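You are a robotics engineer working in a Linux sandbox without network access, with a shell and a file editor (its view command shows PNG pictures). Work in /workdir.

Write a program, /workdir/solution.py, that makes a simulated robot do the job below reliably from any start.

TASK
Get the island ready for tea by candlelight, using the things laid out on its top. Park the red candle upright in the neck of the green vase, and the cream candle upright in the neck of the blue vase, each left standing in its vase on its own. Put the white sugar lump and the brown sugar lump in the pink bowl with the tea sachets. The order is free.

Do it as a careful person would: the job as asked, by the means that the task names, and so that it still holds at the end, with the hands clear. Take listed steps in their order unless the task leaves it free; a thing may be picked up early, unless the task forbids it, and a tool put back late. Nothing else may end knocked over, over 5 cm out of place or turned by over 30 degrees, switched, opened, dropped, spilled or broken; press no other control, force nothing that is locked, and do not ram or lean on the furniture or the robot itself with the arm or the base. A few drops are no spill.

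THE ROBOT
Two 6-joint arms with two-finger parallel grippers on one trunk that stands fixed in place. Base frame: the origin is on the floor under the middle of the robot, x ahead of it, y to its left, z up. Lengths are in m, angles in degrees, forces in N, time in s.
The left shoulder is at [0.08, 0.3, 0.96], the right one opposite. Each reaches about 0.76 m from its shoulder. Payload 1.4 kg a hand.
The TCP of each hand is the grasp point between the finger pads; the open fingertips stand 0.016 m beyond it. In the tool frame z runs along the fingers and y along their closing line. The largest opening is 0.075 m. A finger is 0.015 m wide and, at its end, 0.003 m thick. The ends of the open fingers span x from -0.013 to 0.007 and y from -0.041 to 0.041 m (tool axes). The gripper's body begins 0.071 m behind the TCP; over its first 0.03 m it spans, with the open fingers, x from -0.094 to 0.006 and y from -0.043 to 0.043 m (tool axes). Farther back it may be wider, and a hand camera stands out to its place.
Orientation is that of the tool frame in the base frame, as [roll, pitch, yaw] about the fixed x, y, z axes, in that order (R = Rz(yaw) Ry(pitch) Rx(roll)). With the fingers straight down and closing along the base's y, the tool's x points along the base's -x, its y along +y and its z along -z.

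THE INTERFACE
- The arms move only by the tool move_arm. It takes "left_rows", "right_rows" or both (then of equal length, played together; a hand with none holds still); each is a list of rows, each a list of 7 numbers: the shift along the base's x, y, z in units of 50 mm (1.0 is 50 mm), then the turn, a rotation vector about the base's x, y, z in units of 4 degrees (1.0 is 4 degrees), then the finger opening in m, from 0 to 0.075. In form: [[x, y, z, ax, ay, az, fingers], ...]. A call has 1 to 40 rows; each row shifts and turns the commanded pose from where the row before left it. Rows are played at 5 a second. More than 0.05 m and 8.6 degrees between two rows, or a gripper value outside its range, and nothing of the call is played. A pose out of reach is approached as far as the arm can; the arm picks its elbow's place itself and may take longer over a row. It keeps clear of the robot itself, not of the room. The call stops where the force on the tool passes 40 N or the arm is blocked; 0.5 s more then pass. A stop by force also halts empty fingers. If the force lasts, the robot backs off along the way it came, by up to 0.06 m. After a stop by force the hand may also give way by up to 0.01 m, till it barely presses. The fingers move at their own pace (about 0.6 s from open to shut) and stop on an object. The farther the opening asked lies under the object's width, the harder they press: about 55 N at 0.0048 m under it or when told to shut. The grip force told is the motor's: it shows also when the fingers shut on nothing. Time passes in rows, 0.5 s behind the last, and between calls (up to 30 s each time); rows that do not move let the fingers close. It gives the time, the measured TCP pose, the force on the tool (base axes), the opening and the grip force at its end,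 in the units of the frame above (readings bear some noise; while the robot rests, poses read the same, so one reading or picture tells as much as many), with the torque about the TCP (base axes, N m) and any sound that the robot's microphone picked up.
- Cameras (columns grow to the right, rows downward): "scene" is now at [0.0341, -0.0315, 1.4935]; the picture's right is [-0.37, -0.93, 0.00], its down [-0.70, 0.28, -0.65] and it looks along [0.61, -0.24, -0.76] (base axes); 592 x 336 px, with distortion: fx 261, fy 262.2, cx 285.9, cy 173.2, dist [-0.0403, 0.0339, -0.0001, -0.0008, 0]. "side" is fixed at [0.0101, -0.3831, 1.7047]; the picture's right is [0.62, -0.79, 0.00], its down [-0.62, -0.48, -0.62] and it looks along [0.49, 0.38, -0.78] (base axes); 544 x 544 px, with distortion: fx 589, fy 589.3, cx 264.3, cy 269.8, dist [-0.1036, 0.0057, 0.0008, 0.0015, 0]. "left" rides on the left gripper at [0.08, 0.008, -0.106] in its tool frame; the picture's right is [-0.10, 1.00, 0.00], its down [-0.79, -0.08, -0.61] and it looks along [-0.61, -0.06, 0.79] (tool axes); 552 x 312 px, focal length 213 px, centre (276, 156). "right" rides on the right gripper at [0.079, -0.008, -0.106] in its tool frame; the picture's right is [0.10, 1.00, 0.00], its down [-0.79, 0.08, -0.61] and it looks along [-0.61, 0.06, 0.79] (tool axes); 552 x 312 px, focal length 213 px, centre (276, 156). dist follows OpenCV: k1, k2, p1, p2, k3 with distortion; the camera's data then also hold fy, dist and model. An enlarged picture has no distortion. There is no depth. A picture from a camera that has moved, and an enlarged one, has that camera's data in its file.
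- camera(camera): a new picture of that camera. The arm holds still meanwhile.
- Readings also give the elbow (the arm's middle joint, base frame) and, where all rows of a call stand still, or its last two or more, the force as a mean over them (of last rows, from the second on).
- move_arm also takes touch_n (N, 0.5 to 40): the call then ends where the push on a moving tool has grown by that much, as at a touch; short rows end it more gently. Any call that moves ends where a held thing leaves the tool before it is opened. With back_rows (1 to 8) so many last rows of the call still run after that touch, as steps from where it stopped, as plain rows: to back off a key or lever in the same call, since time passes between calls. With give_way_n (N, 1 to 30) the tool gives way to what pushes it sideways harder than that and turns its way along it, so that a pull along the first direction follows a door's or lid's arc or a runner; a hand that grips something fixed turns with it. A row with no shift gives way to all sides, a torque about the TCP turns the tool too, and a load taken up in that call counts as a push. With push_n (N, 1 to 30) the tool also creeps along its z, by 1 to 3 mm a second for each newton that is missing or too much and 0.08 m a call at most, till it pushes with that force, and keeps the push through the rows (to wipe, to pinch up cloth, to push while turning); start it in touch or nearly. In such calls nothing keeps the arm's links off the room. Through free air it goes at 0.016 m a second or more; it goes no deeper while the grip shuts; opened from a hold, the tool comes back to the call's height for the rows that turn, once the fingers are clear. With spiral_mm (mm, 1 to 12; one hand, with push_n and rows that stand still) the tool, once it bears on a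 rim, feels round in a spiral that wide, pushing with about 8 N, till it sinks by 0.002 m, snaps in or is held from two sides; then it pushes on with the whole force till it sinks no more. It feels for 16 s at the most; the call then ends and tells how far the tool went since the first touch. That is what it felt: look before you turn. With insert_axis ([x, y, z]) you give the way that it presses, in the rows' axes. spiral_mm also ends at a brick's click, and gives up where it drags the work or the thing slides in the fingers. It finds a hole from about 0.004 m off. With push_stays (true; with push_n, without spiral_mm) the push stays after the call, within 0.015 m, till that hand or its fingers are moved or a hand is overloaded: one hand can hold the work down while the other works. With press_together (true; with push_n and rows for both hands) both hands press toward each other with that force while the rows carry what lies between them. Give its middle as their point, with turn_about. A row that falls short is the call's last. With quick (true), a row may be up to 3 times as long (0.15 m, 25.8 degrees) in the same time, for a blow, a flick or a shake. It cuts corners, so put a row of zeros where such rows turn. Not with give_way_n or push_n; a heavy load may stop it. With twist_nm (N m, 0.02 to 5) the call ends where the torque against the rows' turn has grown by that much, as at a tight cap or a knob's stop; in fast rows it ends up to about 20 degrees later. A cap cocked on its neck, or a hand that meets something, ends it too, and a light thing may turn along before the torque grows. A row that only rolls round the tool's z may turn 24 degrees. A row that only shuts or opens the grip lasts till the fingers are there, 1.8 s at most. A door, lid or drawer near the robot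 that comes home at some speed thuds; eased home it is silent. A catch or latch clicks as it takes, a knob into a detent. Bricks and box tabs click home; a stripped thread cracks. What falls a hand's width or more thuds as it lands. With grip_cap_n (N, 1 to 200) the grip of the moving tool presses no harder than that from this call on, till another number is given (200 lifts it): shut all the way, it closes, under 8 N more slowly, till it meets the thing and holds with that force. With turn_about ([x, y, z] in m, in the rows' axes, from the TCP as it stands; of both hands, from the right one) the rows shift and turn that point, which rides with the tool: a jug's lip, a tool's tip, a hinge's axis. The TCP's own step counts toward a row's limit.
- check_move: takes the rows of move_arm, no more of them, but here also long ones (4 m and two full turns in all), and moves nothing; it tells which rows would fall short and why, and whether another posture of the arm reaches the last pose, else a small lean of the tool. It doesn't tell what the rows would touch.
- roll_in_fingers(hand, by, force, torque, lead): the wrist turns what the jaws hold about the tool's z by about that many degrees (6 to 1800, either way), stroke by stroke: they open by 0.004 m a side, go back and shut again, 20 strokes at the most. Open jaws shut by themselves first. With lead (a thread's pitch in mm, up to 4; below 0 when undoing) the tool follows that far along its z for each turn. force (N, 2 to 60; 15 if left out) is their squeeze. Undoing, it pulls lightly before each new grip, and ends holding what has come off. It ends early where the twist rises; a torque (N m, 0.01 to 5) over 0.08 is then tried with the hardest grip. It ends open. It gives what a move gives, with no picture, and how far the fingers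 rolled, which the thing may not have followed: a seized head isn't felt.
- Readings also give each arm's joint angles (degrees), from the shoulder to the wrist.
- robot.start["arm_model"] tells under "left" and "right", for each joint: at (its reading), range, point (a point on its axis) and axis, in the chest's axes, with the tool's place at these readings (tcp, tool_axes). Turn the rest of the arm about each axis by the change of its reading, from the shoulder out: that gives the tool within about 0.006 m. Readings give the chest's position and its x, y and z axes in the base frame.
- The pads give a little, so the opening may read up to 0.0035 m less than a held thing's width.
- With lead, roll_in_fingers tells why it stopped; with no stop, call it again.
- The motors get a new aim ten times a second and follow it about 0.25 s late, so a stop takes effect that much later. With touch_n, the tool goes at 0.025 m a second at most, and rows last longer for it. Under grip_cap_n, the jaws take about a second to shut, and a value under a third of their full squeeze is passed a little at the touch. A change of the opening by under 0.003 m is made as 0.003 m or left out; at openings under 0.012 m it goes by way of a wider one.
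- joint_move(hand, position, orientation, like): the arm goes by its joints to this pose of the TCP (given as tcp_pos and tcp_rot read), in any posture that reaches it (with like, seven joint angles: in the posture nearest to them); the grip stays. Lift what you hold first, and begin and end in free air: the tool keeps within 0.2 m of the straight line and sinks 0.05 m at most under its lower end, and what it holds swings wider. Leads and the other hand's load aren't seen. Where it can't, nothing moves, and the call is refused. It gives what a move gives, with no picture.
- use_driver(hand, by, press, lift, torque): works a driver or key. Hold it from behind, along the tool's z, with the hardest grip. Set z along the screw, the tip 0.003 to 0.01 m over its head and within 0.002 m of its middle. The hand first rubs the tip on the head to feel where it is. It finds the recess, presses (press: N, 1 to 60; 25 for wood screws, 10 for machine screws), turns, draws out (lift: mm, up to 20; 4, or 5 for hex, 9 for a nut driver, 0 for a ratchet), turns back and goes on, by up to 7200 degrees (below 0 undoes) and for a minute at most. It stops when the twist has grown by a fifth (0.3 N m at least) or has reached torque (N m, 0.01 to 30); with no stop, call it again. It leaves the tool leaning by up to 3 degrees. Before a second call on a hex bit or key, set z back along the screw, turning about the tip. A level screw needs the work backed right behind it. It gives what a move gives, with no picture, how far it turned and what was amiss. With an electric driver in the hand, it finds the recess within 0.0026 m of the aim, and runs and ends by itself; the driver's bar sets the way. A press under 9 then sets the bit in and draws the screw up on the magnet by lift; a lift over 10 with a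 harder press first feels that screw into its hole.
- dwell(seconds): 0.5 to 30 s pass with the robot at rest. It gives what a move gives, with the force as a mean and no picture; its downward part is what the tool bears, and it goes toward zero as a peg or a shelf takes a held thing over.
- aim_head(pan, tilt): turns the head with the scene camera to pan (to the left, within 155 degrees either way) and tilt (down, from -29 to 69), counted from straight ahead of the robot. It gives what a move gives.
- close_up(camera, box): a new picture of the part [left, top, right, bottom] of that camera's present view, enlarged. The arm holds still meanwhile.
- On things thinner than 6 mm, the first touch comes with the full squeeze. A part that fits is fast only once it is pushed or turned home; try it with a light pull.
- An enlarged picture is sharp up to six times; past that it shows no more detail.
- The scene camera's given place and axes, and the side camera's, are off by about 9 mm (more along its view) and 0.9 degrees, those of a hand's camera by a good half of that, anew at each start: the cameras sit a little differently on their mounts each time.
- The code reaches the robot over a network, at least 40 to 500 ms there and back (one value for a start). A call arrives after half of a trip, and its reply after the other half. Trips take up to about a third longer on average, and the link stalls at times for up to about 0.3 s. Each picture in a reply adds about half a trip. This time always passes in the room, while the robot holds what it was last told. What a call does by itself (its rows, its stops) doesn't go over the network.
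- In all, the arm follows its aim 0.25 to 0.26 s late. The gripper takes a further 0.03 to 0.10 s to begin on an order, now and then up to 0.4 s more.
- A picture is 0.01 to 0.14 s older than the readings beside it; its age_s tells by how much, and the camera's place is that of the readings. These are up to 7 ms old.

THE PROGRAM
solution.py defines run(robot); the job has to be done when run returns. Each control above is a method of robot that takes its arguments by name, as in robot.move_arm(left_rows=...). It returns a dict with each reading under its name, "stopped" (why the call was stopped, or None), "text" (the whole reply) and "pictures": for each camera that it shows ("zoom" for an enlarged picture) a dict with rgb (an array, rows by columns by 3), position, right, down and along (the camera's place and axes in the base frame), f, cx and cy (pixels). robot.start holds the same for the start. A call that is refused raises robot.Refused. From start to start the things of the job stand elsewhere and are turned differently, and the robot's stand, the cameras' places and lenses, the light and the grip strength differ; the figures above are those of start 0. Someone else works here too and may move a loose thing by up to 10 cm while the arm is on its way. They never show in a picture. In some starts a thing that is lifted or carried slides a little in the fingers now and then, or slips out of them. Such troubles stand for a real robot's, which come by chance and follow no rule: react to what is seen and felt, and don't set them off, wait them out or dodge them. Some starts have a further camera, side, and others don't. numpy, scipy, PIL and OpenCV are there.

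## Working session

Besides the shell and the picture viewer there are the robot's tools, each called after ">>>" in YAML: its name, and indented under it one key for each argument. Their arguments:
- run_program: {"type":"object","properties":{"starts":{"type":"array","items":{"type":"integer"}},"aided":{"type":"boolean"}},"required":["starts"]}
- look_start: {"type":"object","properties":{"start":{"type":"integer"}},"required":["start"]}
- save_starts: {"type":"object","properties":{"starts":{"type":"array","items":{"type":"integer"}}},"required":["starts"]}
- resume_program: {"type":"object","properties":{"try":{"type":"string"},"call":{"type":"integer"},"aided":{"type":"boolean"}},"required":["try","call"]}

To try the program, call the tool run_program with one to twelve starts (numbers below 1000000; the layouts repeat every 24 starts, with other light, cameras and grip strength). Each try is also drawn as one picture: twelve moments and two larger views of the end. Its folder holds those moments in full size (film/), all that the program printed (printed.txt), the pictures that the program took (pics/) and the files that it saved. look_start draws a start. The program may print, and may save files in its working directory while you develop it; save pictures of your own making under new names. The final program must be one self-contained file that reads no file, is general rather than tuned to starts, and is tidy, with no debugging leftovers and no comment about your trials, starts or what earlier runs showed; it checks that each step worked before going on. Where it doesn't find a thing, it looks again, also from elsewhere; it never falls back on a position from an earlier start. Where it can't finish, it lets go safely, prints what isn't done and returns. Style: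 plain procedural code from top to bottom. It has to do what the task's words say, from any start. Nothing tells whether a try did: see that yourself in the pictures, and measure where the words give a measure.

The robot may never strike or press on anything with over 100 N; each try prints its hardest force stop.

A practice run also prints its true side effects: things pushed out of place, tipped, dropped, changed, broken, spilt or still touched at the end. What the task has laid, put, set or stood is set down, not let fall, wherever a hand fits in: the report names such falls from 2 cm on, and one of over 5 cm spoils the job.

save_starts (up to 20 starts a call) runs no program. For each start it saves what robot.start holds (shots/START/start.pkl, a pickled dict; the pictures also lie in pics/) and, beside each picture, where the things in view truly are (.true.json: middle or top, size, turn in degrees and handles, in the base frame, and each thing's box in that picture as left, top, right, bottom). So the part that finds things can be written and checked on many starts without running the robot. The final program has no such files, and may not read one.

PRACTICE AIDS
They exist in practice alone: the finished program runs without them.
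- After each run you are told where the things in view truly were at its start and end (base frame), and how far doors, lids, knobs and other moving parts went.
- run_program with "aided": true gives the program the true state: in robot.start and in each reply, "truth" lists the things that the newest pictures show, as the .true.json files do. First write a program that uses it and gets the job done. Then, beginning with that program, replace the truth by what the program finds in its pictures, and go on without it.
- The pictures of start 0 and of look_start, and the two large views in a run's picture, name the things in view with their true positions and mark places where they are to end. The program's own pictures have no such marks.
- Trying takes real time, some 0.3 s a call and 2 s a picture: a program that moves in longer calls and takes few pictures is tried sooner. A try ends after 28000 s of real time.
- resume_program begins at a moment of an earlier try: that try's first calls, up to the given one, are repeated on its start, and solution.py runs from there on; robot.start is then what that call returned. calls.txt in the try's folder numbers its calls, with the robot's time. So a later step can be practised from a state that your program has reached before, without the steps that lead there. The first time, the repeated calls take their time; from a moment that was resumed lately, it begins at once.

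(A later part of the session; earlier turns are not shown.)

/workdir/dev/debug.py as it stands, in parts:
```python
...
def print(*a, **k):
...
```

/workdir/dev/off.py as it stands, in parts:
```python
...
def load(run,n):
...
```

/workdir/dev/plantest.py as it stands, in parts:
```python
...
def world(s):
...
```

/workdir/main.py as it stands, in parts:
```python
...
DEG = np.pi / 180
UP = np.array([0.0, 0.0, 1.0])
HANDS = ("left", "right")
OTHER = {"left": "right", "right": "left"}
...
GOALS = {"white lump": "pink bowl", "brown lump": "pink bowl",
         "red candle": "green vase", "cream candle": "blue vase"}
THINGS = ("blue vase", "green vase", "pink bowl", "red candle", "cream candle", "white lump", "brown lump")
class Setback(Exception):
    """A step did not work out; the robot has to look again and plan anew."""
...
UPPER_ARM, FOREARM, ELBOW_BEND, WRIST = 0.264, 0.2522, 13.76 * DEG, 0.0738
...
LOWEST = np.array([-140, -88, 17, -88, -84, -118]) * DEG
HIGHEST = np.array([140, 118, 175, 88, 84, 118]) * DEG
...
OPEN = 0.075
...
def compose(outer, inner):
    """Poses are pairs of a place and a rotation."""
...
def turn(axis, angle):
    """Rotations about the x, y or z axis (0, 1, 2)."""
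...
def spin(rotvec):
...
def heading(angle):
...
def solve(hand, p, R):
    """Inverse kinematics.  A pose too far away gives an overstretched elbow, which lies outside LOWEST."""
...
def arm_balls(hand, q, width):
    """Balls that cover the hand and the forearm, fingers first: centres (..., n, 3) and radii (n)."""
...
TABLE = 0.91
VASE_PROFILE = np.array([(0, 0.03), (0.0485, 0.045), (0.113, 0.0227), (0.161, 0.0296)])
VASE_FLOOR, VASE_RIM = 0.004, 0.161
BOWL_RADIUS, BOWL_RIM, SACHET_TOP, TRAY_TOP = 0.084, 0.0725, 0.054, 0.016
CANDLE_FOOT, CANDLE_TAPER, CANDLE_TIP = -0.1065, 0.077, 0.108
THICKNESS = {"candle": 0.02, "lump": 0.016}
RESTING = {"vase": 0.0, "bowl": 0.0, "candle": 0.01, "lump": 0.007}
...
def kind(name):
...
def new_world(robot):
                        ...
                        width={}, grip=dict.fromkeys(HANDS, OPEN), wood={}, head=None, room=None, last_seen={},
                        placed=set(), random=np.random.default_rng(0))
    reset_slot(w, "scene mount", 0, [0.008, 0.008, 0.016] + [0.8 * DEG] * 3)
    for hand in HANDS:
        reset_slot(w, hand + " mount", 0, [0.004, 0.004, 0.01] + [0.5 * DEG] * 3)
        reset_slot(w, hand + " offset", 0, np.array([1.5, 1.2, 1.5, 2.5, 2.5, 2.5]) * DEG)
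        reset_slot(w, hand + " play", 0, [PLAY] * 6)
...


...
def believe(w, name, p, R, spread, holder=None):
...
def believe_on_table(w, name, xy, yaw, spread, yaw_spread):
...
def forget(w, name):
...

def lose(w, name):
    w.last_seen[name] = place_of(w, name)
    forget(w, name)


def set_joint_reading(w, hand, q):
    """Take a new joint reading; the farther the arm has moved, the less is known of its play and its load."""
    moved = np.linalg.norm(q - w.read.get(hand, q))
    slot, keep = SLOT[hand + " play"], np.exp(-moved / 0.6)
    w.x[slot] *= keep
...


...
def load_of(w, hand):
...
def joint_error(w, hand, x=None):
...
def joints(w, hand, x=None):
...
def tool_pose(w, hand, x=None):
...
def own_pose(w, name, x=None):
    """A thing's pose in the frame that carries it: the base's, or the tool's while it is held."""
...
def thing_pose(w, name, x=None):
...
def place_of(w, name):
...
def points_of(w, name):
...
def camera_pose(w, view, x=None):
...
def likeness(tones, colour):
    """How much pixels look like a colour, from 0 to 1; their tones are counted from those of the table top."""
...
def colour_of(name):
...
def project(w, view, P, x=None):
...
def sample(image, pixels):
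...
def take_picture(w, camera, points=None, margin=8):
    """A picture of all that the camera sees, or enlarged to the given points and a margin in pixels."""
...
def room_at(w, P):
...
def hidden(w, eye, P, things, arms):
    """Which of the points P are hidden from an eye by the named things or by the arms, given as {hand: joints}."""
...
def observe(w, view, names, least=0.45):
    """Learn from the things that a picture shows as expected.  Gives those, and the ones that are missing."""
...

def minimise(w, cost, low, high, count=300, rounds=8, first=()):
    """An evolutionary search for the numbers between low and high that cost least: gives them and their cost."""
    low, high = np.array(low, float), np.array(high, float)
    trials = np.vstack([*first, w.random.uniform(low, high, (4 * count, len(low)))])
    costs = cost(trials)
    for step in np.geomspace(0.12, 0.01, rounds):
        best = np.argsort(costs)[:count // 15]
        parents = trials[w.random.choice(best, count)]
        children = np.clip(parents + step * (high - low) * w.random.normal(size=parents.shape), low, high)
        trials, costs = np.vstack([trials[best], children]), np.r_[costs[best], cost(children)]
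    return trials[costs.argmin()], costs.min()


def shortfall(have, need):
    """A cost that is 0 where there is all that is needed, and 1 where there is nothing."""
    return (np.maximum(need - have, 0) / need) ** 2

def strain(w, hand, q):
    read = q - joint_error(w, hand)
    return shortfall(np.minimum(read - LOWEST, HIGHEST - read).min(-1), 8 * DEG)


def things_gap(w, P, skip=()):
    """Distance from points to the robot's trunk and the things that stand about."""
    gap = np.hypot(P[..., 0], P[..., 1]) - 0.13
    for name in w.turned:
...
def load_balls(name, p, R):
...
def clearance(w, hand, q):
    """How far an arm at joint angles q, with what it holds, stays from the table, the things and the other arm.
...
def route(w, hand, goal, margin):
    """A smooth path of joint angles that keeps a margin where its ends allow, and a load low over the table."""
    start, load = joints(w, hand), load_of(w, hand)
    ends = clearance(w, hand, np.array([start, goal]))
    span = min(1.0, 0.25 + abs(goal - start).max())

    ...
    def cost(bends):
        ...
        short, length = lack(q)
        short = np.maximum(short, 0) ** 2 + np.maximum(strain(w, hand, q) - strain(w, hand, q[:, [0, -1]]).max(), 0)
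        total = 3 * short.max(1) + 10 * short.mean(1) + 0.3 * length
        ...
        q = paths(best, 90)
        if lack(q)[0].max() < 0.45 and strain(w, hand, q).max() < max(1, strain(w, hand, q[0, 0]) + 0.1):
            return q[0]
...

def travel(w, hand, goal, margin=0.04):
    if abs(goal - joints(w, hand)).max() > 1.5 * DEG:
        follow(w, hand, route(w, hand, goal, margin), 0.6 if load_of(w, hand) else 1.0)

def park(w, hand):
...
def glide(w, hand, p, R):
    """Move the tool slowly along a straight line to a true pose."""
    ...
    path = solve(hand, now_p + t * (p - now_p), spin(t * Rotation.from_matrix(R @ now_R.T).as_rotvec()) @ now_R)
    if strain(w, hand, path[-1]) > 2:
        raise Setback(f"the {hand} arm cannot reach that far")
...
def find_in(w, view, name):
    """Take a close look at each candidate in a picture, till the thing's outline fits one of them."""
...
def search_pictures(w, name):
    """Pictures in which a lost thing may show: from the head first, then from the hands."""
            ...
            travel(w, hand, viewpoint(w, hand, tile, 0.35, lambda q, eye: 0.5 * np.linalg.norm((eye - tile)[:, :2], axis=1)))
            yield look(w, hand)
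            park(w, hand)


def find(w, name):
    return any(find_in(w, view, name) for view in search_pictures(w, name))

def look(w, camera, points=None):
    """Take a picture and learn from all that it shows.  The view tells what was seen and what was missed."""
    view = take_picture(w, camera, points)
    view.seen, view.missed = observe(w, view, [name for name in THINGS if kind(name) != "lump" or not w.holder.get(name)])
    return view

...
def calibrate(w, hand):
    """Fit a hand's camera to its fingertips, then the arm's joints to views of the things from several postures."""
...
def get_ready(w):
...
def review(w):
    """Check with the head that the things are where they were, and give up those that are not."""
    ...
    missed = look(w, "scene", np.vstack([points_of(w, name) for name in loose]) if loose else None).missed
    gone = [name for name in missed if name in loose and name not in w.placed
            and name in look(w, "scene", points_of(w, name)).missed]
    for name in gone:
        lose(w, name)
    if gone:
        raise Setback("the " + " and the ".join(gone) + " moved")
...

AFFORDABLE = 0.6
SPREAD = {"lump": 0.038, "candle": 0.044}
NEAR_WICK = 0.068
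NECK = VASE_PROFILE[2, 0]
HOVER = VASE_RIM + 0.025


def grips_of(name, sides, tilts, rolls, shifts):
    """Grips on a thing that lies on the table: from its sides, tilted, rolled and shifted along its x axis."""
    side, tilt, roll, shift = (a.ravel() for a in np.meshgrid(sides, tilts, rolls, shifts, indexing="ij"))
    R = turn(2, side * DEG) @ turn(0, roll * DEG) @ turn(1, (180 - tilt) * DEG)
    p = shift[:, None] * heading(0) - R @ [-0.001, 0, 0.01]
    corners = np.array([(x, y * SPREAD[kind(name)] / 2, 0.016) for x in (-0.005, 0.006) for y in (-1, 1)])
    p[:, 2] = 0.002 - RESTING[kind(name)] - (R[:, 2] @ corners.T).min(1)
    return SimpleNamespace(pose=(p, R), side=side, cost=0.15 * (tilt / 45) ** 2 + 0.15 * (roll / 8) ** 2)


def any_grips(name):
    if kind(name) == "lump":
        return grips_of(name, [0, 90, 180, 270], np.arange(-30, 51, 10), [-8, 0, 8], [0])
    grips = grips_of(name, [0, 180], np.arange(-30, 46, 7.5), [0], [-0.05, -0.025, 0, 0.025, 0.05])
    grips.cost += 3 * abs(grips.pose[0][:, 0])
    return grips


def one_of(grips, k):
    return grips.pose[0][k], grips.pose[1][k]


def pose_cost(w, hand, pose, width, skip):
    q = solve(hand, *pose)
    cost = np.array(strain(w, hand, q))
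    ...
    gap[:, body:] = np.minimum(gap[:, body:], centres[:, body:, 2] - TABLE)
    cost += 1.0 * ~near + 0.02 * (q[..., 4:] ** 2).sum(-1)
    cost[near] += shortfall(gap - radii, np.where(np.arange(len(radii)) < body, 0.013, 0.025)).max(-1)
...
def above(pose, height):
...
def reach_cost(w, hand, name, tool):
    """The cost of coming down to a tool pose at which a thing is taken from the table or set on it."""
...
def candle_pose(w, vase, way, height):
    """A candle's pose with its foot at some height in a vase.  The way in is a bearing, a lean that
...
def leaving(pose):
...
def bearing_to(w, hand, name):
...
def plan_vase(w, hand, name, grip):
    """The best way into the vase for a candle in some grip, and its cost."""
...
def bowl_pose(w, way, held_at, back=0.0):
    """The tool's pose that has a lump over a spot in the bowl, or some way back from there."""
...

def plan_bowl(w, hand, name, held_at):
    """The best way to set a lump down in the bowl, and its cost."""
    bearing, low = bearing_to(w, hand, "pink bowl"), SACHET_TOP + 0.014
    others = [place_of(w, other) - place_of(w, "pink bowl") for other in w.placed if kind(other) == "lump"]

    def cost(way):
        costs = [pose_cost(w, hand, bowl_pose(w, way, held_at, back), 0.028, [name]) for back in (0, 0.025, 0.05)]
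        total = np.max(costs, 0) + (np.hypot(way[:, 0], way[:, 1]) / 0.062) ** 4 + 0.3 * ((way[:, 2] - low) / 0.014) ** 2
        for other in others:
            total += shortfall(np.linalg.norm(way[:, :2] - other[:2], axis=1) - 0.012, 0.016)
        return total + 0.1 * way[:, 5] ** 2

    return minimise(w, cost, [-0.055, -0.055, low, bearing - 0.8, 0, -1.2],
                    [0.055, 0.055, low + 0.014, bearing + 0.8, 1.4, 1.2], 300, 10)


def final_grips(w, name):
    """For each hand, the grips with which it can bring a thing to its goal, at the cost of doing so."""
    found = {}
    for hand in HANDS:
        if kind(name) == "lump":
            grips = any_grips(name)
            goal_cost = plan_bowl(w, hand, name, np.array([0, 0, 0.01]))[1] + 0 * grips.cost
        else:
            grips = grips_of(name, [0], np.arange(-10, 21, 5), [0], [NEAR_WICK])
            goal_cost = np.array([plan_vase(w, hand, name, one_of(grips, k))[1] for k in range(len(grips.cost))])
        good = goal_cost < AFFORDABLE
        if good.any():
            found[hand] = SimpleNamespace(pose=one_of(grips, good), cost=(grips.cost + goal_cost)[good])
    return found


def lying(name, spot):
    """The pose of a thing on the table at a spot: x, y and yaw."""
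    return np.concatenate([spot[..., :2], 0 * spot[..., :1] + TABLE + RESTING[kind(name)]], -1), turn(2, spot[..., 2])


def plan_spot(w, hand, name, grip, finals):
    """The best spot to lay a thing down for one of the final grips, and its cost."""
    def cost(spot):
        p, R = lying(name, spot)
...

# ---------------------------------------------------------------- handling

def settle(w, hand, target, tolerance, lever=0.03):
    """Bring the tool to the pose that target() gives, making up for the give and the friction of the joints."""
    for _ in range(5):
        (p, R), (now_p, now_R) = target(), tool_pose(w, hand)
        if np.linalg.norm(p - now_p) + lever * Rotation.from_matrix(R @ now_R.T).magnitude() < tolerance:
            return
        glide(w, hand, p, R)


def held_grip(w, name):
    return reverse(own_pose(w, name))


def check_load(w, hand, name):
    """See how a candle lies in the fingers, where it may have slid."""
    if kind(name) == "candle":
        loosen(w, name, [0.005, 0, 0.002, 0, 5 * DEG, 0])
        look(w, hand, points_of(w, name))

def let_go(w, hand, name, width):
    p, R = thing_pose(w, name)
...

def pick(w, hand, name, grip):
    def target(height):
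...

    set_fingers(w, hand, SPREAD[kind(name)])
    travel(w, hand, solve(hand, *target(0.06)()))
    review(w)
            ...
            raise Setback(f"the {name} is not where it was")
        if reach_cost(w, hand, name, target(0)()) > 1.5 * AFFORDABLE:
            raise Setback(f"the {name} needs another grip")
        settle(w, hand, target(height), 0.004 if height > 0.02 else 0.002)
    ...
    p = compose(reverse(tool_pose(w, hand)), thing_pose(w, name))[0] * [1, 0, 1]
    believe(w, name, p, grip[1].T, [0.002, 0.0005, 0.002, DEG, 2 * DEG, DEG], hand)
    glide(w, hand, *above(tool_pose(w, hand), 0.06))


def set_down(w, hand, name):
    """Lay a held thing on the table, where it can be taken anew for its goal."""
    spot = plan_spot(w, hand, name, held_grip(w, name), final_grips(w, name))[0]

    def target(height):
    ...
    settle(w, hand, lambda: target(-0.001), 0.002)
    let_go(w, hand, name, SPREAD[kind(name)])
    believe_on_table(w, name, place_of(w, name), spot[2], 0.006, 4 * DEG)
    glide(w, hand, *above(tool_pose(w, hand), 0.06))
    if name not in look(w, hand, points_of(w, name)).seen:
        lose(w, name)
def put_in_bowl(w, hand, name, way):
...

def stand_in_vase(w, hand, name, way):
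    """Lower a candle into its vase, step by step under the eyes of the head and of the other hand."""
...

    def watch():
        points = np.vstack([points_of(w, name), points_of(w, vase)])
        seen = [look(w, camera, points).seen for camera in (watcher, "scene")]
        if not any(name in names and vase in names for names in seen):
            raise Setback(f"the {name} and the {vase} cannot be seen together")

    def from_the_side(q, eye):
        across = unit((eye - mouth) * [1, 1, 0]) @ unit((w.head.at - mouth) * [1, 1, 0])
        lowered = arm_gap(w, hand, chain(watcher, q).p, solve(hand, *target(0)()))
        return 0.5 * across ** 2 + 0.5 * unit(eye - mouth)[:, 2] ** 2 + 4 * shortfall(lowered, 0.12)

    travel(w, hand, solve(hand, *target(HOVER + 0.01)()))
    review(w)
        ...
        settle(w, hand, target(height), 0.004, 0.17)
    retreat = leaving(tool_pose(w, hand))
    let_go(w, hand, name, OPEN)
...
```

View /tmp/v/a.png

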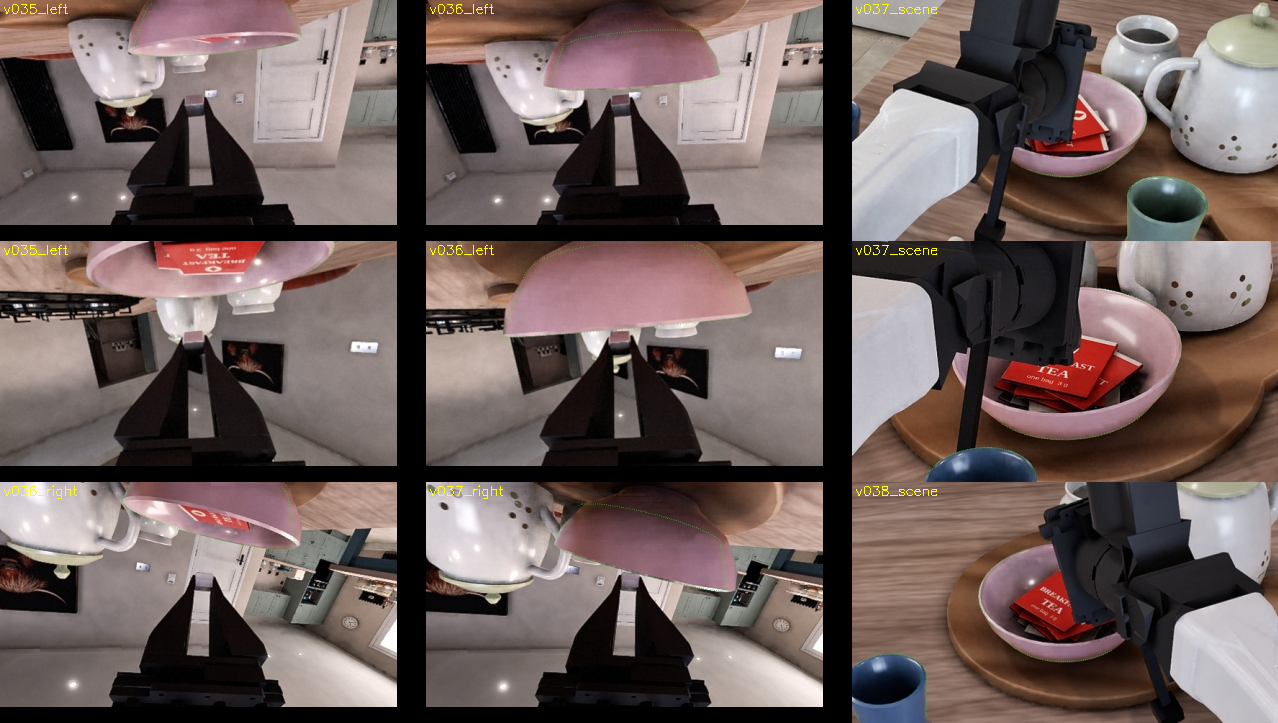

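```bash
cd /workdir/dev; cat > t1.py <<'E'
from off import *
import time
w,v=load('010_start20',105); hand='right'; name='cream candle'
way,c=plan_vase(w,hand,name,held_grip(w,name)); print(way,c)
goal=solve(hand,*compose(candle_pose(w,GOALS[name],way,HOVER+.01),held_grip(w,name)))
start=joints(w,hand); print(np.degrees(start),np.degrees(goal))
q=np.linspace(start,goal,15); print(clearance(w,hand,q)*1000)
t=time.time(); clearance(w,hand,np.linspace(start,goal,210)); print(time.time()-t)
t=time.time(); clearance(w,hand,np.linspace(start,goal,2100)); print(time.time()-t)
om=M.minimise
def mm(w,cost,*a,**k):
    r=om(w,cost,*a,**k); 
    t=np.linspace(0,1,30)[:,None]; q=start + t * (goal - start) + np.sin(np.pi * t * [1, 2, 3]) / [1, 2, 4] @ r[0].reshape(3, 6)
    print(r[1],(clearance(w,hand,q)*1000).round(),strain(w,hand,q).max()); return r
M.minimise=mm
try: route(w,hand,goal,.04)
except Setback as e: print(e)
print(arm_balls(hand,start,.02)[0].shape)
E
python3 t1.py
```

```text
[0.676 0.022 0.005] 0.06378003354924904
[-5.827 16.582 85.974 78.387 -5.041 91.385] [39.469 44.543 11.385 37.821  0.728  0.048]
[ 54.771  64.365  44.19   24.725  -2.745 -20.323 -10.97   16.429  44.929  78.735  54.956  31.545   9.659  -1.418  26.551]
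0.007758617401123047
0.08475923538208008
0.5875051275430176 [ 55.  59.  63.  64.  58.  56.  53.  47.  43.  41.  41.  43.  48.  54.  61.  70.  79.  67.  50.  39.  55.  88. 115. 108. 102.  97.  74.  51.  35.  27.] 2.8172921826868254
0.5668496366238481 [ 55.  61.  66.  69.  64.  60.  57.  57.  53.  47.  43.  42.  42.  45.  51.  61.  69.  62.  49.  50.  55.  80. 106. 112. 108. 103.  97.  72.  37.  27.] 2.817292182686825
0.5371330272248263 [ 55.  60.  64.  67.  68.  67.  64.  60.  54.  49.  45.  43.  41.  40.  40.  43.  49.  56.  65.  75.  79.  75.  58.  47.  38.  46.  69. 100.  42.  27.] 2.817292182686823
the right arm finds no free way
(70, 3)
```

```bash
cd /workdir/dev; f=""; for r in 009_start0 010_start1 010_start2 010_start20; do for n in $(awk '/>> put_in_bowl/{p=1} /^.*>> fetch/{if(p){print last; p=0}} / v[0-9]+ scene/{match($0,/ v[0-9]+ /); last=substr($0,RSTART+2,RLENGTH-3)}' ../runs/$r/log.txt); do f="$f $r:$n"; done; done; echo $f; cat > t2.py <<E
from off import *
ims=[]
for a in "$f".split():
    r,n=a.split(':'); w,v=load(r,int(n)); im=v.rgb[...,::-1].copy()
    lk=np.zeros_like(im); lk[...,0]=lk[...,1]=255*likeness(v.tones,'white'); lk[...,2]=255*likeness(v.tones,'brown')
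    ims.append(np.vstack([im[:,130:470],lk[:,130:470]]))
cv2.imwrite('/tmp/v/a.png',np.vstack([np.hstack(ims[:4]),np.hstack(ims[4:8])]))
E
python3 t2.py
```

```text
009_start0:39 009_start0:51 010_start1:39 010_start1:51 010_start2:39 010_start2:58 010_start20:40 010_start20:52
```

View /tmp/v/a.png

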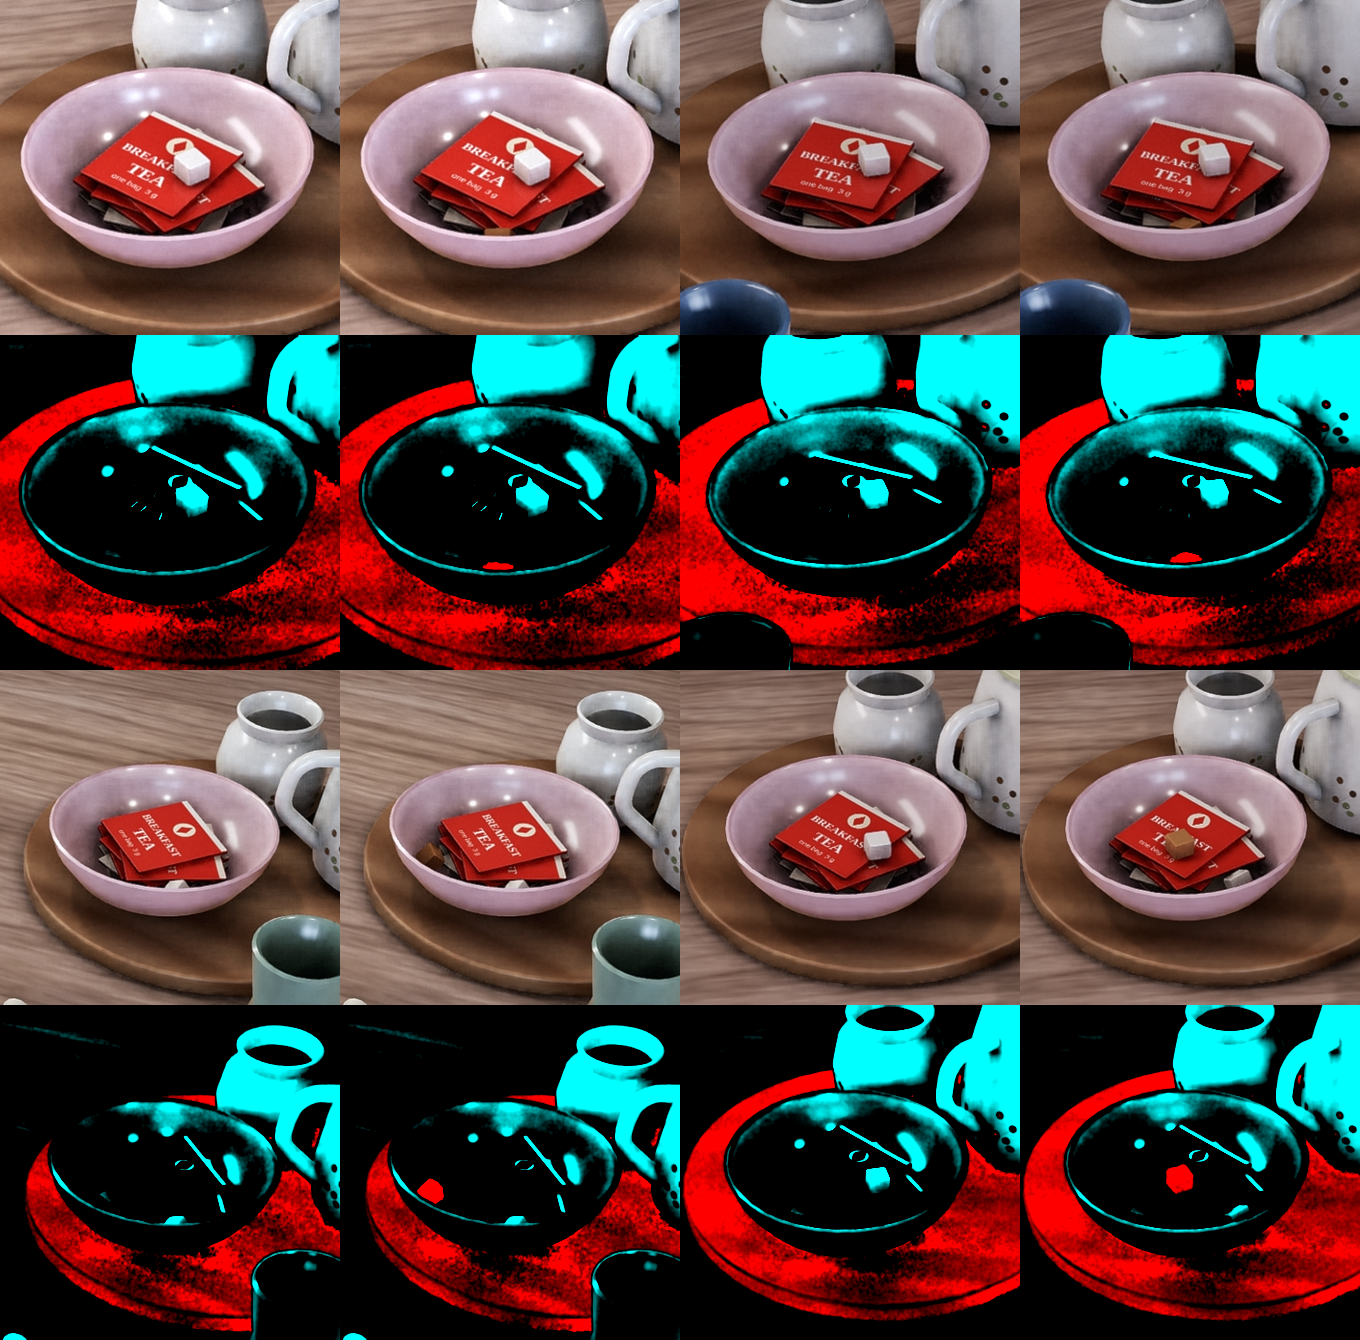

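```bash
cd /workdir; cp main.py dev/main_010.py; cat > /tmp/edit.py <<'E'
import re
s=open('main.py').read()
def rep(a,b,n=1):
    global s
    assert s.count(a)>=1,a
    assert n!=1 or s.count(a)==1,a
    s=s.replace(a,b)
def cut(a,b,new):
    global s
    i=s.index(a); j=s.index(b,i) if b else len(s)
    s=s[:i]+new+s[j:]

rep('''                        placed=set(), random=np.random.default_rng(0))''',
'''                        placed=set(), sought=set(), picks=dict.fromkeys(GOALS, 0), trail=[], bowl_before=None,
                        random=np.random.default_rng(0))''')
cut('def lose(w, name):','def set_joint_reading','''def lose(w, name):
    """Give up a thing's place, and that of what has been put in it."""
    for lost in [name] + [other for other in w.placed if GOALS[other] == name]:
        w.last_seen[lost] = place_of(w, lost)
        w.sought.discard(lost)
        forget(w, lost)


''')
cut('def minimise(','def shortfall','''def minimise(w, cost, low, high, count=300, rounds=8, first=()):
    """An evolutionary search for the numbers between low and high that cost least: gives them and their cost."""
    low, high = np.array(low, float), np.array(high, float)
    trials = np.vstack([*first, w.random.uniform(low, high, (4 * count, len(low)))])
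    costs = cost(trials)
    for step in np.geomspace(0.1, 0.01, rounds):
        best = np.argsort(costs)[:count // 15]
        parents = trials[w.random.choice(best, count)]
        steps = step * w.random.choice([0.3, 1], (count, 1)) * (high - low) * w.random.normal(size=parents.shape)
        children = np.clip(parents + steps, low, high)
        trials, costs = np.vstack([trials[best], children]), np.r_[costs[best], cost(children)]
    return trials[costs.argmin()], costs.min()


''')
cut('def strain(','def things_gap','''def strain(w, hand, q):
    """The cost of being near a joint's limit or the end of the arm's reach."""
    read, bend = q - joint_error(w, hand), q[..., 2] - ELBOW_BEND
    spare_reach = (1 - np.cos(np.maximum(bend, 0)) + np.minimum(bend, 0)) * UPPER_ARM * FOREARM / (UPPER_ARM + FOREARM)
    return np.maximum(shortfall(np.minimum(read - LOWEST, HIGHEST - read).min(-1), 8 * DEG), shortfall(spare_reach, 0.01))


''')
rep('''strain(w, hand, q).max() < max(1, strain(w, hand, q[0, 0]) + 0.1):''','''strain(w, hand, q).max() < max(1, strained + 0.1):''')
rep('''np.maximum(strain(w, hand, q) - strain(w, hand, q[:, [0, -1]]).max(), 0)''','''np.maximum(strain(w, hand, q) - strained, 0)''')
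rep('''    ends = clearance(w, hand, np.array([start, goal]))
''','''    ends, strained = clearance(w, hand, np.array([start, goal])), strain(w, hand, np.array([start, goal])).max()
''')
rep('''def travel(w, hand, goal, margin=0.04):
''','''def travel(w, hand, goal, margin=0.04):
    w.trail = []
''')
rep('''    if strain(w, hand, path[-1]) > 2:''','''    if strain(w, hand, path[-1]) > 2.5:''')

cut('def find(w, name):','def look(','''def bowl_contents(w):
    """The tones that the head sees through the bowl's mouth, on a millimetre grid, and the grid's points."""
    view = look(w, "scene", points_of(w, "pink bowl"))
    steps = np.arange(-0.08, 0.0805, 0.001)
    grid = np.stack(np.meshgrid(steps, steps, [BOWL_RIM]), -1)[:, :, 0]
    mouth = place_of(w, "pink bowl") + grid
    arms = {hand: joints(w, hand) for hand in HANDS}
    free = (np.linalg.norm(grid[..., :2], axis=-1) < 0.08) & ~hidden(w, camera_pose(w, view)[0], mouth, [], arms)
    return np.where(free[..., None], sample(view.tones, project(w, view, mouth)), np.nan), mouth


def find_in_bowl(w, name):
    """Whether a patch of a lump's colour has appeared in the bowl."""
    tones, mouth = bowl_contents(w)
    before = cv2.dilate((~(likeness(w.bowl_before, colour_of(name)) < 0.3)).astype(np.uint8), np.ones((5, 5)))
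    fresh = ((likeness(tones, colour_of(name)) > 0.5) & (before == 0)).astype(np.uint8)
    _, labels, stats, _ = cv2.connectedComponentsWithStats(cv2.morphologyEx(fresh, cv2.MORPH_OPEN, np.ones((3, 3))))
    areas = stats[1:, cv2.CC_STAT_AREA]
    if areas.max(initial=0) < 30:
        return False
    spot, height = mouth[labels == 1 + areas.argmax()].mean(0), TABLE + SACHET_TOP + RESTING["lump"]
    believe(w, name, spot + (spot - w.head.at) * (height - spot[2]) / (spot - w.head.at)[2], np.eye(3), [0.005] * 3 + [0] * 3)
    return True


def find_in_vase(w, name):
    """Whether a candle stands upright on the floor of its vase."""
    neck = place_of(w, GOALS[name]) + NECK * UP
    for lean in [np.zeros(3), *(7 * DEG * heading(np.arange(4) * np.pi / 2))]:
        R = spin(lean) @ turn(1, -np.pi / 2)
        believe(w, name, neck + 0.007 * np.cross(lean, UP) / (7 * DEG) + (VASE_FLOOR - CANDLE_FOOT - NECK) * UP, R,
                [0.004, 0.004, 0.003, 3 * DEG, 3 * DEG, 0])
        view = take_picture(w, "scene", np.vstack([points_of(w, name), points_of(w, GOALS[name])]), 12)
        if name in observe(w, view, [GOALS[name], name], 0.55)[0]:
            p, R = thing_pose(w, name)
            if R[2, 0] > np.cos(15 * DEG) and np.linalg.norm(p - neck) < 0.018:
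                return True
    forget(w, name)
    return False


def find_at_goal(w, name):
    if GOALS.get(name) in w.turned and (find_in_bowl if kind(name) == "lump" else find_in_vase)(w, name):
        w.placed.add(name)
    return name in w.placed


def find(w, name):
    """Seek a thing all over the table, and at its goal if it has been near there."""
    w.sought.add(name)
    goal = GOALS.get(name)
    if name in w.last_seen and goal in w.turned and np.linalg.norm((w.last_seen[name] - place_of(w, goal))[:2]) < 0.15:
        for hand in HANDS:
            park(w, hand)
        if find_at_goal(w, name):
            return
    if any(find_in(w, view, name) for view in search_pictures(w, name)) and name == "pink bowl" and w.bowl_before is None:
        w.bowl_before = bowl_contents(w)[0]


''')
rep('''    view.seen, view.missed = observe(w, view, [name for name in THINGS if kind(name) != "lump" or not w.holder.get(name)])
''','''    names = [name for name in THINGS if kind(name) != "lump" or not (w.holder.get(name) or name in w.placed)]
    view.seen, view.missed = observe(w, view, names)
''')
rep('''NECK = VASE_PROFILE[2, 0]
''','')
rep('''VASE_FLOOR, VASE_RIM = 0.004, 0.161''','''VASE_FLOOR, NECK, VASE_RIM = 0.004, 0.113, 0.161''')
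rep('''    gone = [name for name in missed if name in loose and name not in w.placed
            and name in look(w, "scene", points_of(w, name)).missed]
    for name in gone:
        lose(w, name)
''','''    gone = [name for name in missed if name in loose and name in look(w, "scene", points_of(w, name)).missed]
    for name in gone:
        if name in w.turned:
            lose(w, name)
''')
cut('AFFORDABLE = 0.6','def one_of','''AFFORDABLE = 0.6
SPREAD = {"lump": 0.038, "candle": 0.044}
RELEASE = 0.025
NEAR_WICK = 0.068
HOVER = VASE_RIM + 0.025


def off_square(angle):
    return (angle + np.pi / 4) % (np.pi / 2) - np.pi / 4


def grips_of(name, sides, tilts, rolls, shifts):
    """Grips on a thing that lies on the table: from its sides, tilted, rolled and shifted along its x axis."""
    side, tilt, roll, shift = (a.ravel() for a in np.meshgrid(sides, tilts, rolls, shifts, indexing="ij"))
    R = turn(2, side * DEG) @ turn(0, roll * DEG) @ turn(1, (180 - tilt) * DEG)
    p = shift[:, None] * heading(0) - R @ [-0.001, 0, 0.01]
    corners = np.array([(x, y * SPREAD[kind(name)] / 2, 0.016) for x in (-0.005, 0.006) for y in (-1, 1)])
    p[:, 2] = 0.002 - RESTING[kind(name)] - (R[:, 2] @ corners.T).min(1)
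    cost = 0.1 * (tilt / 45) ** 2 + 0.15 * (roll / 8) ** 2 + off_square(side * DEG) ** 2
    return SimpleNamespace(pose=(p, R), side=side, tilt=tilt, shift=shift, cost=cost)


def any_grips(name):
    if kind(name) == "lump":
        return grips_of(name, np.arange(0, 360, 15), np.arange(-30, 53, 4), [-8, 0, 8], [0])
    grips = grips_of(name, [0, 180], np.arange(-30, 51, 5), [-12, -6, 0, 6, 12], np.linspace(-NEAR_WICK, NEAR_WICK, 7))
    grips.cost += 3 * abs(grips.shift)
    return grips


''')
rep('''    cost += 1.0 * ~near + 0.02''','''    cost += 1.0 * ~near + 0.02''')
cut('def plan_bowl(','# ---------------------------------------------------------------- handling','''def plan_bowl(w, hand, name, held_at):
    """The best way to set a lump down in the bowl, and its cost.  The two are to lie side by side on the sachets."""
    bearing, low = bearing_to(w, hand, "pink bowl"), SACHET_TOP + 0.012
    aside = 0.015 * heading(bearing + np.pi / 2)[:2]
    wanted = aside if colour_of(name) == "white" else -aside

    def cost(way):
        costs = [pose_cost(w, hand, bowl_pose(w, way, held_at, back), RELEASE, []) for back in (0, 0.025, 0.05)]
        return (np.max(costs, 0) + (np.hypot(way[:, 0], way[:, 1]) / 0.06) ** 8 + 0.1 * way[:, 5] ** 2
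                + 0.2 * np.linalg.norm(way[:, :2] - wanted, axis=1) / 0.03 + 0.2 * ((way[:, 2] - low) / 0.016) ** 2)

    return minimise(w, cost, [-0.055, -0.055, low, bearing - 0.8, 0, -1.2],
                    [0.055, 0.055, low + 0.016, bearing + 0.8, 1.4, 1.2], 300, 12)


def final_grips(w, name):
    """For each hand that can bring a thing to its goal, the grips for that and what they cost."""
    found = {}
    for hand in HANDS:
        if kind(name) == "lump":
            grips = any_grips(name)
            way, goal_cost = plan_bowl(w, hand, name, np.array([0, 0, 0.01]))
            good = np.full(len(grips.cost), goal_cost < 2 * AFFORDABLE)
            grips.cost += 0.5 * goal_cost + 0.2 * off_square(grips.tilt * DEG + way[4]) ** 2
        else:
            tilts = np.arange(-10, 26, 5)
            level = grips_of(name, [0], tilts, [0], [NEAR_WICK])
            grips = grips_of(name, [0], tilts, [-8, 0, 8], [NEAR_WICK])
            goal_costs = [plan_vase(w, hand, name, one_of(level, k))[1] for k in range(len(tilts))]
            good = np.interp(grips.tilt, tilts, goal_costs) < AFFORDABLE
            grips.cost += np.interp(grips.tilt, tilts, goal_costs)
        if good.any():
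            found[hand] = SimpleNamespace(pose=one_of(grips, good), cost=grips.cost[good])
    return found


def lying(name, spot):
    """The pose of a thing on the table at a spot: x, y and yaw."""
    return np.concatenate([spot[..., :2], 0 * spot[..., :1] + TABLE + RESTING[kind(name)]], -1), turn(2, spot[..., 2])


def plan_spot(w, hand, name, grip, finals):
    """The best spot to lay a thing down for one of the final grips, and its cost."""
    def cost_by(spot, measure):
        p, R = lying(name, spot)
        centres, radii = load_balls(name, p, R)
        free = np.minimum(room_at(w, centres) - 0.02, things_gap(w, centres, [name])) - radii
        onward = np.full(len(spot), 10.0)
        for other, grips in finals.items():
            best = np.argsort(grips.cost)[:4]
            tools = compose((p[:, None], R[:, None]), one_of(grips, best))
            onward = np.minimum(onward, (measure(other, tools) + grips.cost[best]).min(1))
        return 1.5 * shortfall(free.min(1), 0.045) + measure(hand, compose((p, R), grip)) + onward

    low, high = [0.25, -0.7, -1.5 * np.pi], [0.75, 0.7, 1.5 * np.pi]
    spots = w.random.uniform(low, high, (20000, 3))
    spots = spots[room_at(w, spots) > 0.03]
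    rough = cost_by(spots, lambda which, tool: strain(w, which, solve(which, *tool)))
    return minimise(w, lambda spot: cost_by(spot, lambda which, tool: reach_cost(w, which, name, tool)),
                    low, high, 75, 6, [spots[np.argsort(rough)[:300]]])


def plan_pick(w, name):
    """The ways to take a thing, for its goal or else for a better spot: their cost, hand and grip."""
    finals, pose, plans = final_grips(w, name), thing_pose(w, name), []
    for hand, grips in finals.items():
        reach = reach_cost(w, hand, name, compose(pose, grips.pose))
        k = np.argmin(reach + grips.cost)
        if reach[k] < 1.3 * AFFORDABLE:
            plans.append((reach[k] + grips.cost[k], hand, one_of(grips, k)))
    if finals and not any(plan[0] < AFFORDABLE for plan in plans):
        grips = any_grips(name)
        for hand in HANDS:
            reach = reach_cost(w, hand, name, compose(pose, grips.pose))
            for k in {np.argmin(reach + grips.cost + 100 * half) for half in (grips.side < 180, grips.side >= 180)}:
                if reach[k] < 1.3 * AFFORDABLE:
                    onward = plan_spot(w, hand, name, one_of(grips, k), finals)[1]
                    plans.append((reach[k] + grips.cost[k] + onward + 0.4, hand, one_of(grips, k)))
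    return plans


''')
cut('def settle(','def held_grip','''def settle(w, hand, target, tolerance, lever=0.03):
    """Bring the tool to the pose that target() gives, making up for the give and the friction of the joints."""
    w.trail.append((hand, *tool_pose(w, hand)))
    for _ in range(5):
        (p, R), (now_p, now_R) = target(), tool_pose(w, hand)
        if np.linalg.norm(p - now_p) + lever * Rotation.from_matrix(R @ now_R.T).magnitude() < tolerance:
            return
        glide(w, hand, p, R)


def back_out(w):
    """Take a hand back along the way by which it has closed in on something."""
    while w.trail:
        glide(w, *w.trail.pop())


''')
cut('def let_go(','def pick(','''def let_go(w, hand, name, width, retreat):
    w.trail = [(hand, *retreat)]
    believe(w, name, *thing_pose(w, name), [0.006] * 3 + [4 * DEG] * 3)
    w.sought.clear()
    set_fingers(w, hand, width)
    back_out(w)


''')
rep('''    set_fingers(w, hand, SPREAD[kind(name)])
    travel(w, hand, solve(hand, *target(0.06)()))''','''    w.picks[name] += 1
    set_fingers(w, hand, SPREAD[kind(name)])
    travel(w, hand, solve(hand, *target(0.06)()))''')
rep('''> 1.5 * AFFORDABLE:
            raise Setback(f"the {name} needs''','''> 1.7 * AFFORDABLE:
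            raise Setback(f"the {name} needs''')
cut('''    believe(w, name, p, grip[1].T, [0.002''','def set_down','''    squared = grip[1].T @ turn(2, off_square(np.arctan2(grip[1][1, 1], grip[1][0, 1])))
    believe(w, name, p, squared, [0.002, 0.0005, 0.002, DEG, 2 * DEG, DEG], hand)
    w.trail = [(hand, *target_above)]
    back_out(w)


'''.replace('target_above','above(tool_pose(w, hand), 0.06)'))
rep('''    let_go(w, hand, name, SPREAD[kind(name)])
    believe_on_table(w, name, place_of(w, name), spot[2], 0.006, 4 * DEG)
    glide(w, hand, *above(tool_pose(w, hand), 0.06))
''','''    let_go(w, hand, name, SPREAD[kind(name)], above(tool_pose(w, hand), 0.06))
    believe_on_table(w, name, place_of(w, name), spot[2], 0.006, 4 * DEG)
''')
rep('''    spot = plan_spot(w, hand, name, held_grip(w, name), final_grips(w, name))[0]
''','''    spot = plan_spot(w, hand, name, held_grip(w, name), final_grips(w, name) if GOALS[name] in w.turned else {})[0]
''')
cut('''    look(w, hand)
    settle(w, hand, target(0.018), 0.004)''','def stand_in_vase','''    for back, tolerance in ((0.018, 0.004), (0, 0.0025)):
        if "pink bowl" not in look(w, hand).seen + look(w, "scene", points_of(w, "pink bowl")).seen:
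            lose(w, "pink bowl")
            raise Setback("the pink bowl is not where it was")
        settle(w, hand, target(back), tolerance)
    let_go(w, hand, name, RELEASE, target(0.05)())
    lose(w, name)


''')
cut('''    def watch():''','''    def from_the_side''','''    def watch():
        points = np.vstack([points_of(w, name), points_of(w, vase)])
        seen = [look(w, camera, points).seen for camera in (watcher, "scene")]
        if not any(vase in names for names in seen):
            lose(w, vase)
        if not any(name in names and vase in names for names in seen):
            raise Setback(f"the {name} and the {vase} cannot be seen together")

''')
rep('''target(HOVER + 0.01)()''','''target(HOVER)()''')
cut('''    retreat = leaving(tool_pose(w, hand))''',None,'''    let_go(w, hand, name, OPEN, leaving(tool_pose(w, hand)))
    lose(w, name)


def deliver(w, hand, name):
    """Bring a held thing to its goal, or else lay it down."""
    check_load(w, hand, name)
    if GOALS[name] in w.turned:
        if kind(name) == "lump":
            way, cost = plan_bowl(w, hand, name, own_pose(w, name)[0])
            if cost < 2.5 * AFFORDABLE:
                return put_in_bowl(w, hand, name, way)
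        else:
            way, cost = plan_vase(w, hand, name, held_grip(w, name))
            if cost < 1.4 * AFFORDABLE:
                return stand_in_vase(w, hand, name, way)
    set_down(w, hand, name)


def fetch(w):
    """Pick up the thing that is easiest to bring nearer to its goal, the lumps for choice; tells whether there was one."""
    review(w)
    plans = []
    for name, goal in GOALS.items():
        if name in w.turned and goal in w.turned and name not in w.placed and w.picks[name] < MOST_PICKS:
            plans += [(cost + 0.5 * (kind(name) == "candle"), hand, name, grip) for cost, hand, grip in plan_pick(w, name)]
        if any(plan[0] < 0.5 for plan in plans):
            break
    if plans:
        _, hand, name, grip = min(plans, key=lambda plan: plan[0])
        park(w, OTHER[hand])
        pick(w, hand, name, grip)
    return bool(plans)


def advance(w):
    """Take the next step of the job; tells whether there was one."""
    back_out(w)
    if not w.ready:
        get_ready(w)
    for name in THINGS:
        if name not in w.turned and name not in w.sought:
            find(w, name)
    for hand in HANDS:
        if load_of(w, hand):
            deliver(w, hand, load_of(w, hand))
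            return True
    return fetch(w)


def finish(w):
    """Lay down what is still held and take the hands away."""
    back_out(w)
    for hand in HANDS:
        if load_of(w, hand):
            set_down(w, hand, load_of(w, hand))
        park(w, hand)
    return False


def run(robot):
    w = new_world(robot)
    for step, most in ((advance, 50), (finish, 4)):
        for _ in range(most):
            try:
                if not step(w):
                    break
            except (Setback, robot.Refused) as setback:
                print("setback:", setback)
    for name, goal in GOALS.items():
        if name not in w.placed:
            print(f"not done: the {name} has not been seen in the {goal}")
''')
rep('''RELEASE = 0.025
''','''RELEASE = 0.025
MOST_PICKS = 8
''')
rep('''bowl_before=None,
                        random''','''bowl_before=None,
                        ready=False, random''')
rep('''    for hand in HANDS:
        calibrate(w, hand)
''','''    w.ready = True
    for hand in HANDS:
        calibrate(w, hand)
''')
open('main.py','w').write(s)
E
python3 /tmp/edit.py && python3 -c "import main"; cat > dev/sim.py <<'E'
"""kinematic dry run with perfect perception: python3 sim.py seed0 n [layouts]"""
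import os; os.environ['OMP_NUM_THREADS']='1'; os.environ['OPENBLAS_NUM_THREADS']='1'
from plantest import *
import traceback
S=SimpleNamespace()
def play(w,hand,aims):
    aims=np.atleast_2d(aims); q=aims+joint_error(w,hand)
    if S.mode=='travel': S.minc=min(S.minc,clearance(w,hand,q).min())
    S.strain=max(S.strain,strain(w,hand,q).max()); S.rows+=len(aims)+5
    w.read[hand]=w.aim[hand]=aims[-1].copy()
def set_fingers(w,hand,width):
    w.grip[hand]=width; w.width[hand]=width if width>0 else THICKNESS[kind(S.name)]
def look(w,camera,points=None): return SimpleNamespace(seen=list(THINGS),missed=[])
def lose(w,name):
    w.placed.add(name); S.ev.append('OK')
    if kind(name)=='lump':
        d=place_of(w,name)-place_of(w,'pink bowl'); S.ev[-1]+='(%d,%d,%d)'%tuple(d*1000)
        believe(w,name,place_of(w,name)*[1,1,0]+[0,0,.972],np.eye(3),[0]*6)
_pick,_travel,_pp,_sd,_pv=M.pick,M.travel,M.plan_pick,M.set_down,M.stand_in_vase
def pick(w,hand,name,grip):
    S.name=name; S.ev.append('| '+name[0]+kind(name)[0].upper()+'-'+hand[0]+'%.2f/%.2f'%(reach_cost(w,hand,name,compose(thing_pose(w,name),grip)),S.cost[name])); _pick(w,hand,name,grip)
def travel(w,*a,**k):
    S.mode='travel'
    try: _travel(w,*a,**k)
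    finally: S.mode=''
def plan_pick(w,name):
    r=_pp(w,name); S.cost[name]=min([p[0] for p in r],default=99); return r
def set_down(w,hand,name):
    _sd(w,hand,name); S.ev.append('>(%.2f,%.2f)'%tuple(place_of(w,name)[:2]))
for k in 'play set_fingers look lose pick travel plan_pick set_down'.split(): setattr(M,k,globals()[k])
M.print=lambda *a:S.ev.append('!!'+' '.join(map(str,a)))
def perturb(w,rng,name,turned):
    p,R=thing_pose(w,name)
    for _ in range(200):
        d=rng.uniform(.04,.1)*heading(rng.uniform(0,6.3)); yaw=np.arctan2(R[1,0],R[0,0])+(rng.uniform(-3.14,3.14) if turned else 0)
        believe_on_table(w,name,p+d,yaw,.001,.01); P=points_of(w,name)
        if room_at(w,P).min()>.015 and things_gap(w,P,[name]).min()>.015: return
    believe(w,name,p,R,[.001]*6)
def trial(s,seed,name=None,turned=False):
    rng=np.random.default_rng(seed); w=world(s); w.ready=True; w.aim=dict(w.read); w.random=rng
    w.head=SimpleNamespace(at=np.array([.03,0,1.49]))
    if name: perturb(w,rng,name,turned)
    S.ev=[]; S.minc=1; S.strain=0; S.rows=0; S.mode=''; S.cost={}
    start={n:place_of(w,n)[:2].round(2) for n in w.turned}
    M.new_world=lambda r:w; t=time.process_time()
    try: M.run(SimpleNamespace(Refused=ZeroDivisionError))
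    except Exception: S.ev.append(traceback.format_exc())
    print('GOOD' if len(w.placed)==4 else 'BAD ',s,seed,name,start.get(name,''),'clr%.0f st%.1f t%.0f cpu%.0f'%(S.minc*1000,S.strain,S.rows/5,time.process_time()-t),' '.join(S.ev)[:600],flush=True)
    return w
if __name__=='__main__':
    if sys.argv[1]=='plain':
        for s in map(int,sys.argv[2:]): trial(s,0)
    else:
        for seed in range(int(sys.argv[1]),int(sys.argv[2])):
            rng=np.random.default_rng(seed); s=int(rng.choice([int(a) for a in sys.argv[3:]] or range(24)))
            name=str(rng.choice([n for n in THINGS if n!='pink bowl'])); trial(s,seed,name,rng.random()<.3)
E
cd dev; (python3 sim.py plain 0 2 9 20 > /tmp/s1.txt 2>&1 &  python3 sim.py plain 19 21 13 1 > /tmp/s2.txt 2>&1; wait); cat /tmp/s1.txt /tmp/s2.txt
```

```text
GOOD 0 0 None  clr16 st0.0 t282 cpu23 | wL-r0.02/0.24 OK(-10,6,75) | bL-r0.03/0.17 OK(-9,-31,77) | rC-r0.00/0.55 >(0.42,-0.34) | rC-r0.04/0.10 OK | cC-r0.01/0.57 >(0.41,-0.21) | cC-r0.04/0.10 OK
GOOD 2 0 None  clr20 st0.0 t273 cpu18 | wL-l0.02/0.29 OK(-26,9,81) | bL-l0.00/0.33 OK(-40,7,76) | rC-l0.00/0.58 >(0.46,0.12) | rC-l0.06/0.13 OK | cC-l0.00/0.58 >(0.47,0.20) | cC-l0.06/0.13 OK
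GOOD 9 0 None  clr16 st0.0 t276 cpu25 | wL-r0.00/0.22 OK(-9,10,76) | bL-r0.04/0.28 OK(-9,-25,76) | rC-r0.00/0.55 >(0.42,-0.34) | rC-r0.04/0.10 OK | cC-r0.01/0.57 >(0.43,-0.34) | cC-r0.04/0.10 OK
GOOD 20 0 None  clr20 st0.0 t283 cpu26 | wL-r0.00/0.30 OK(-24,3,76) | bL-r0.08/0.31 OK(-18,-31,77) | rC-r0.00/0.57 >(0.42,-0.24) | rC-r0.04/0.10 OK | cC-r0.01/0.61 >(0.44,-0.34) | cC-r0.05/0.12 OK
GOOD 19 0 None  clr20 st0.0 t293 cpu21 | wL-l0.00/0.11 OK(0,14,73) | cC-l0.07/0.28 OK | bL-r0.15/0.93 >(0.37,0.20) | bL-l0.00/0.12 OK(-7,-20,76) | rC-r0.00/1.18 >(0.52,0.19) | rC-l0.08/0.37 OK
GOOD 21 0 None  clr20 st0.0 t241 cpu17 | wL-l0.00/0.15 OK(0,14,72) | bL-l0.00/0.24 OK(-1,-22,71) | cC-l0.07/0.28 OK | rC-r0.00/1.18 >(0.51,0.19) | rC-l0.09/0.34 OK
GOOD 13 0 None  clr20 st0.0 t272 cpu19 | wL-l0.00/0.28 OK(-26,9,81) | bL-l0.00/0.35 OK(-35,-22,75) | rC-l0.00/0.58 >(0.46,0.12) | rC-l0.06/0.13 OK | cC-l0.00/0.58 >(0.47,0.20) | cC-l0.06/0.13 OK
GOOD 1 0 None  clr20 st0.0 t283 cpu21 | wL-r0.05/0.12 OK(0,15,74) | bL-r0.02/0.15 OK(-4,-20,73) | rC-r0.00/0.55 >(0.41,-0.43) | rC-r0.05/0.11 OK | cC-r0.00/0.55 >(0.41,-0.37) | cC-r0.04/0.10 OK
```

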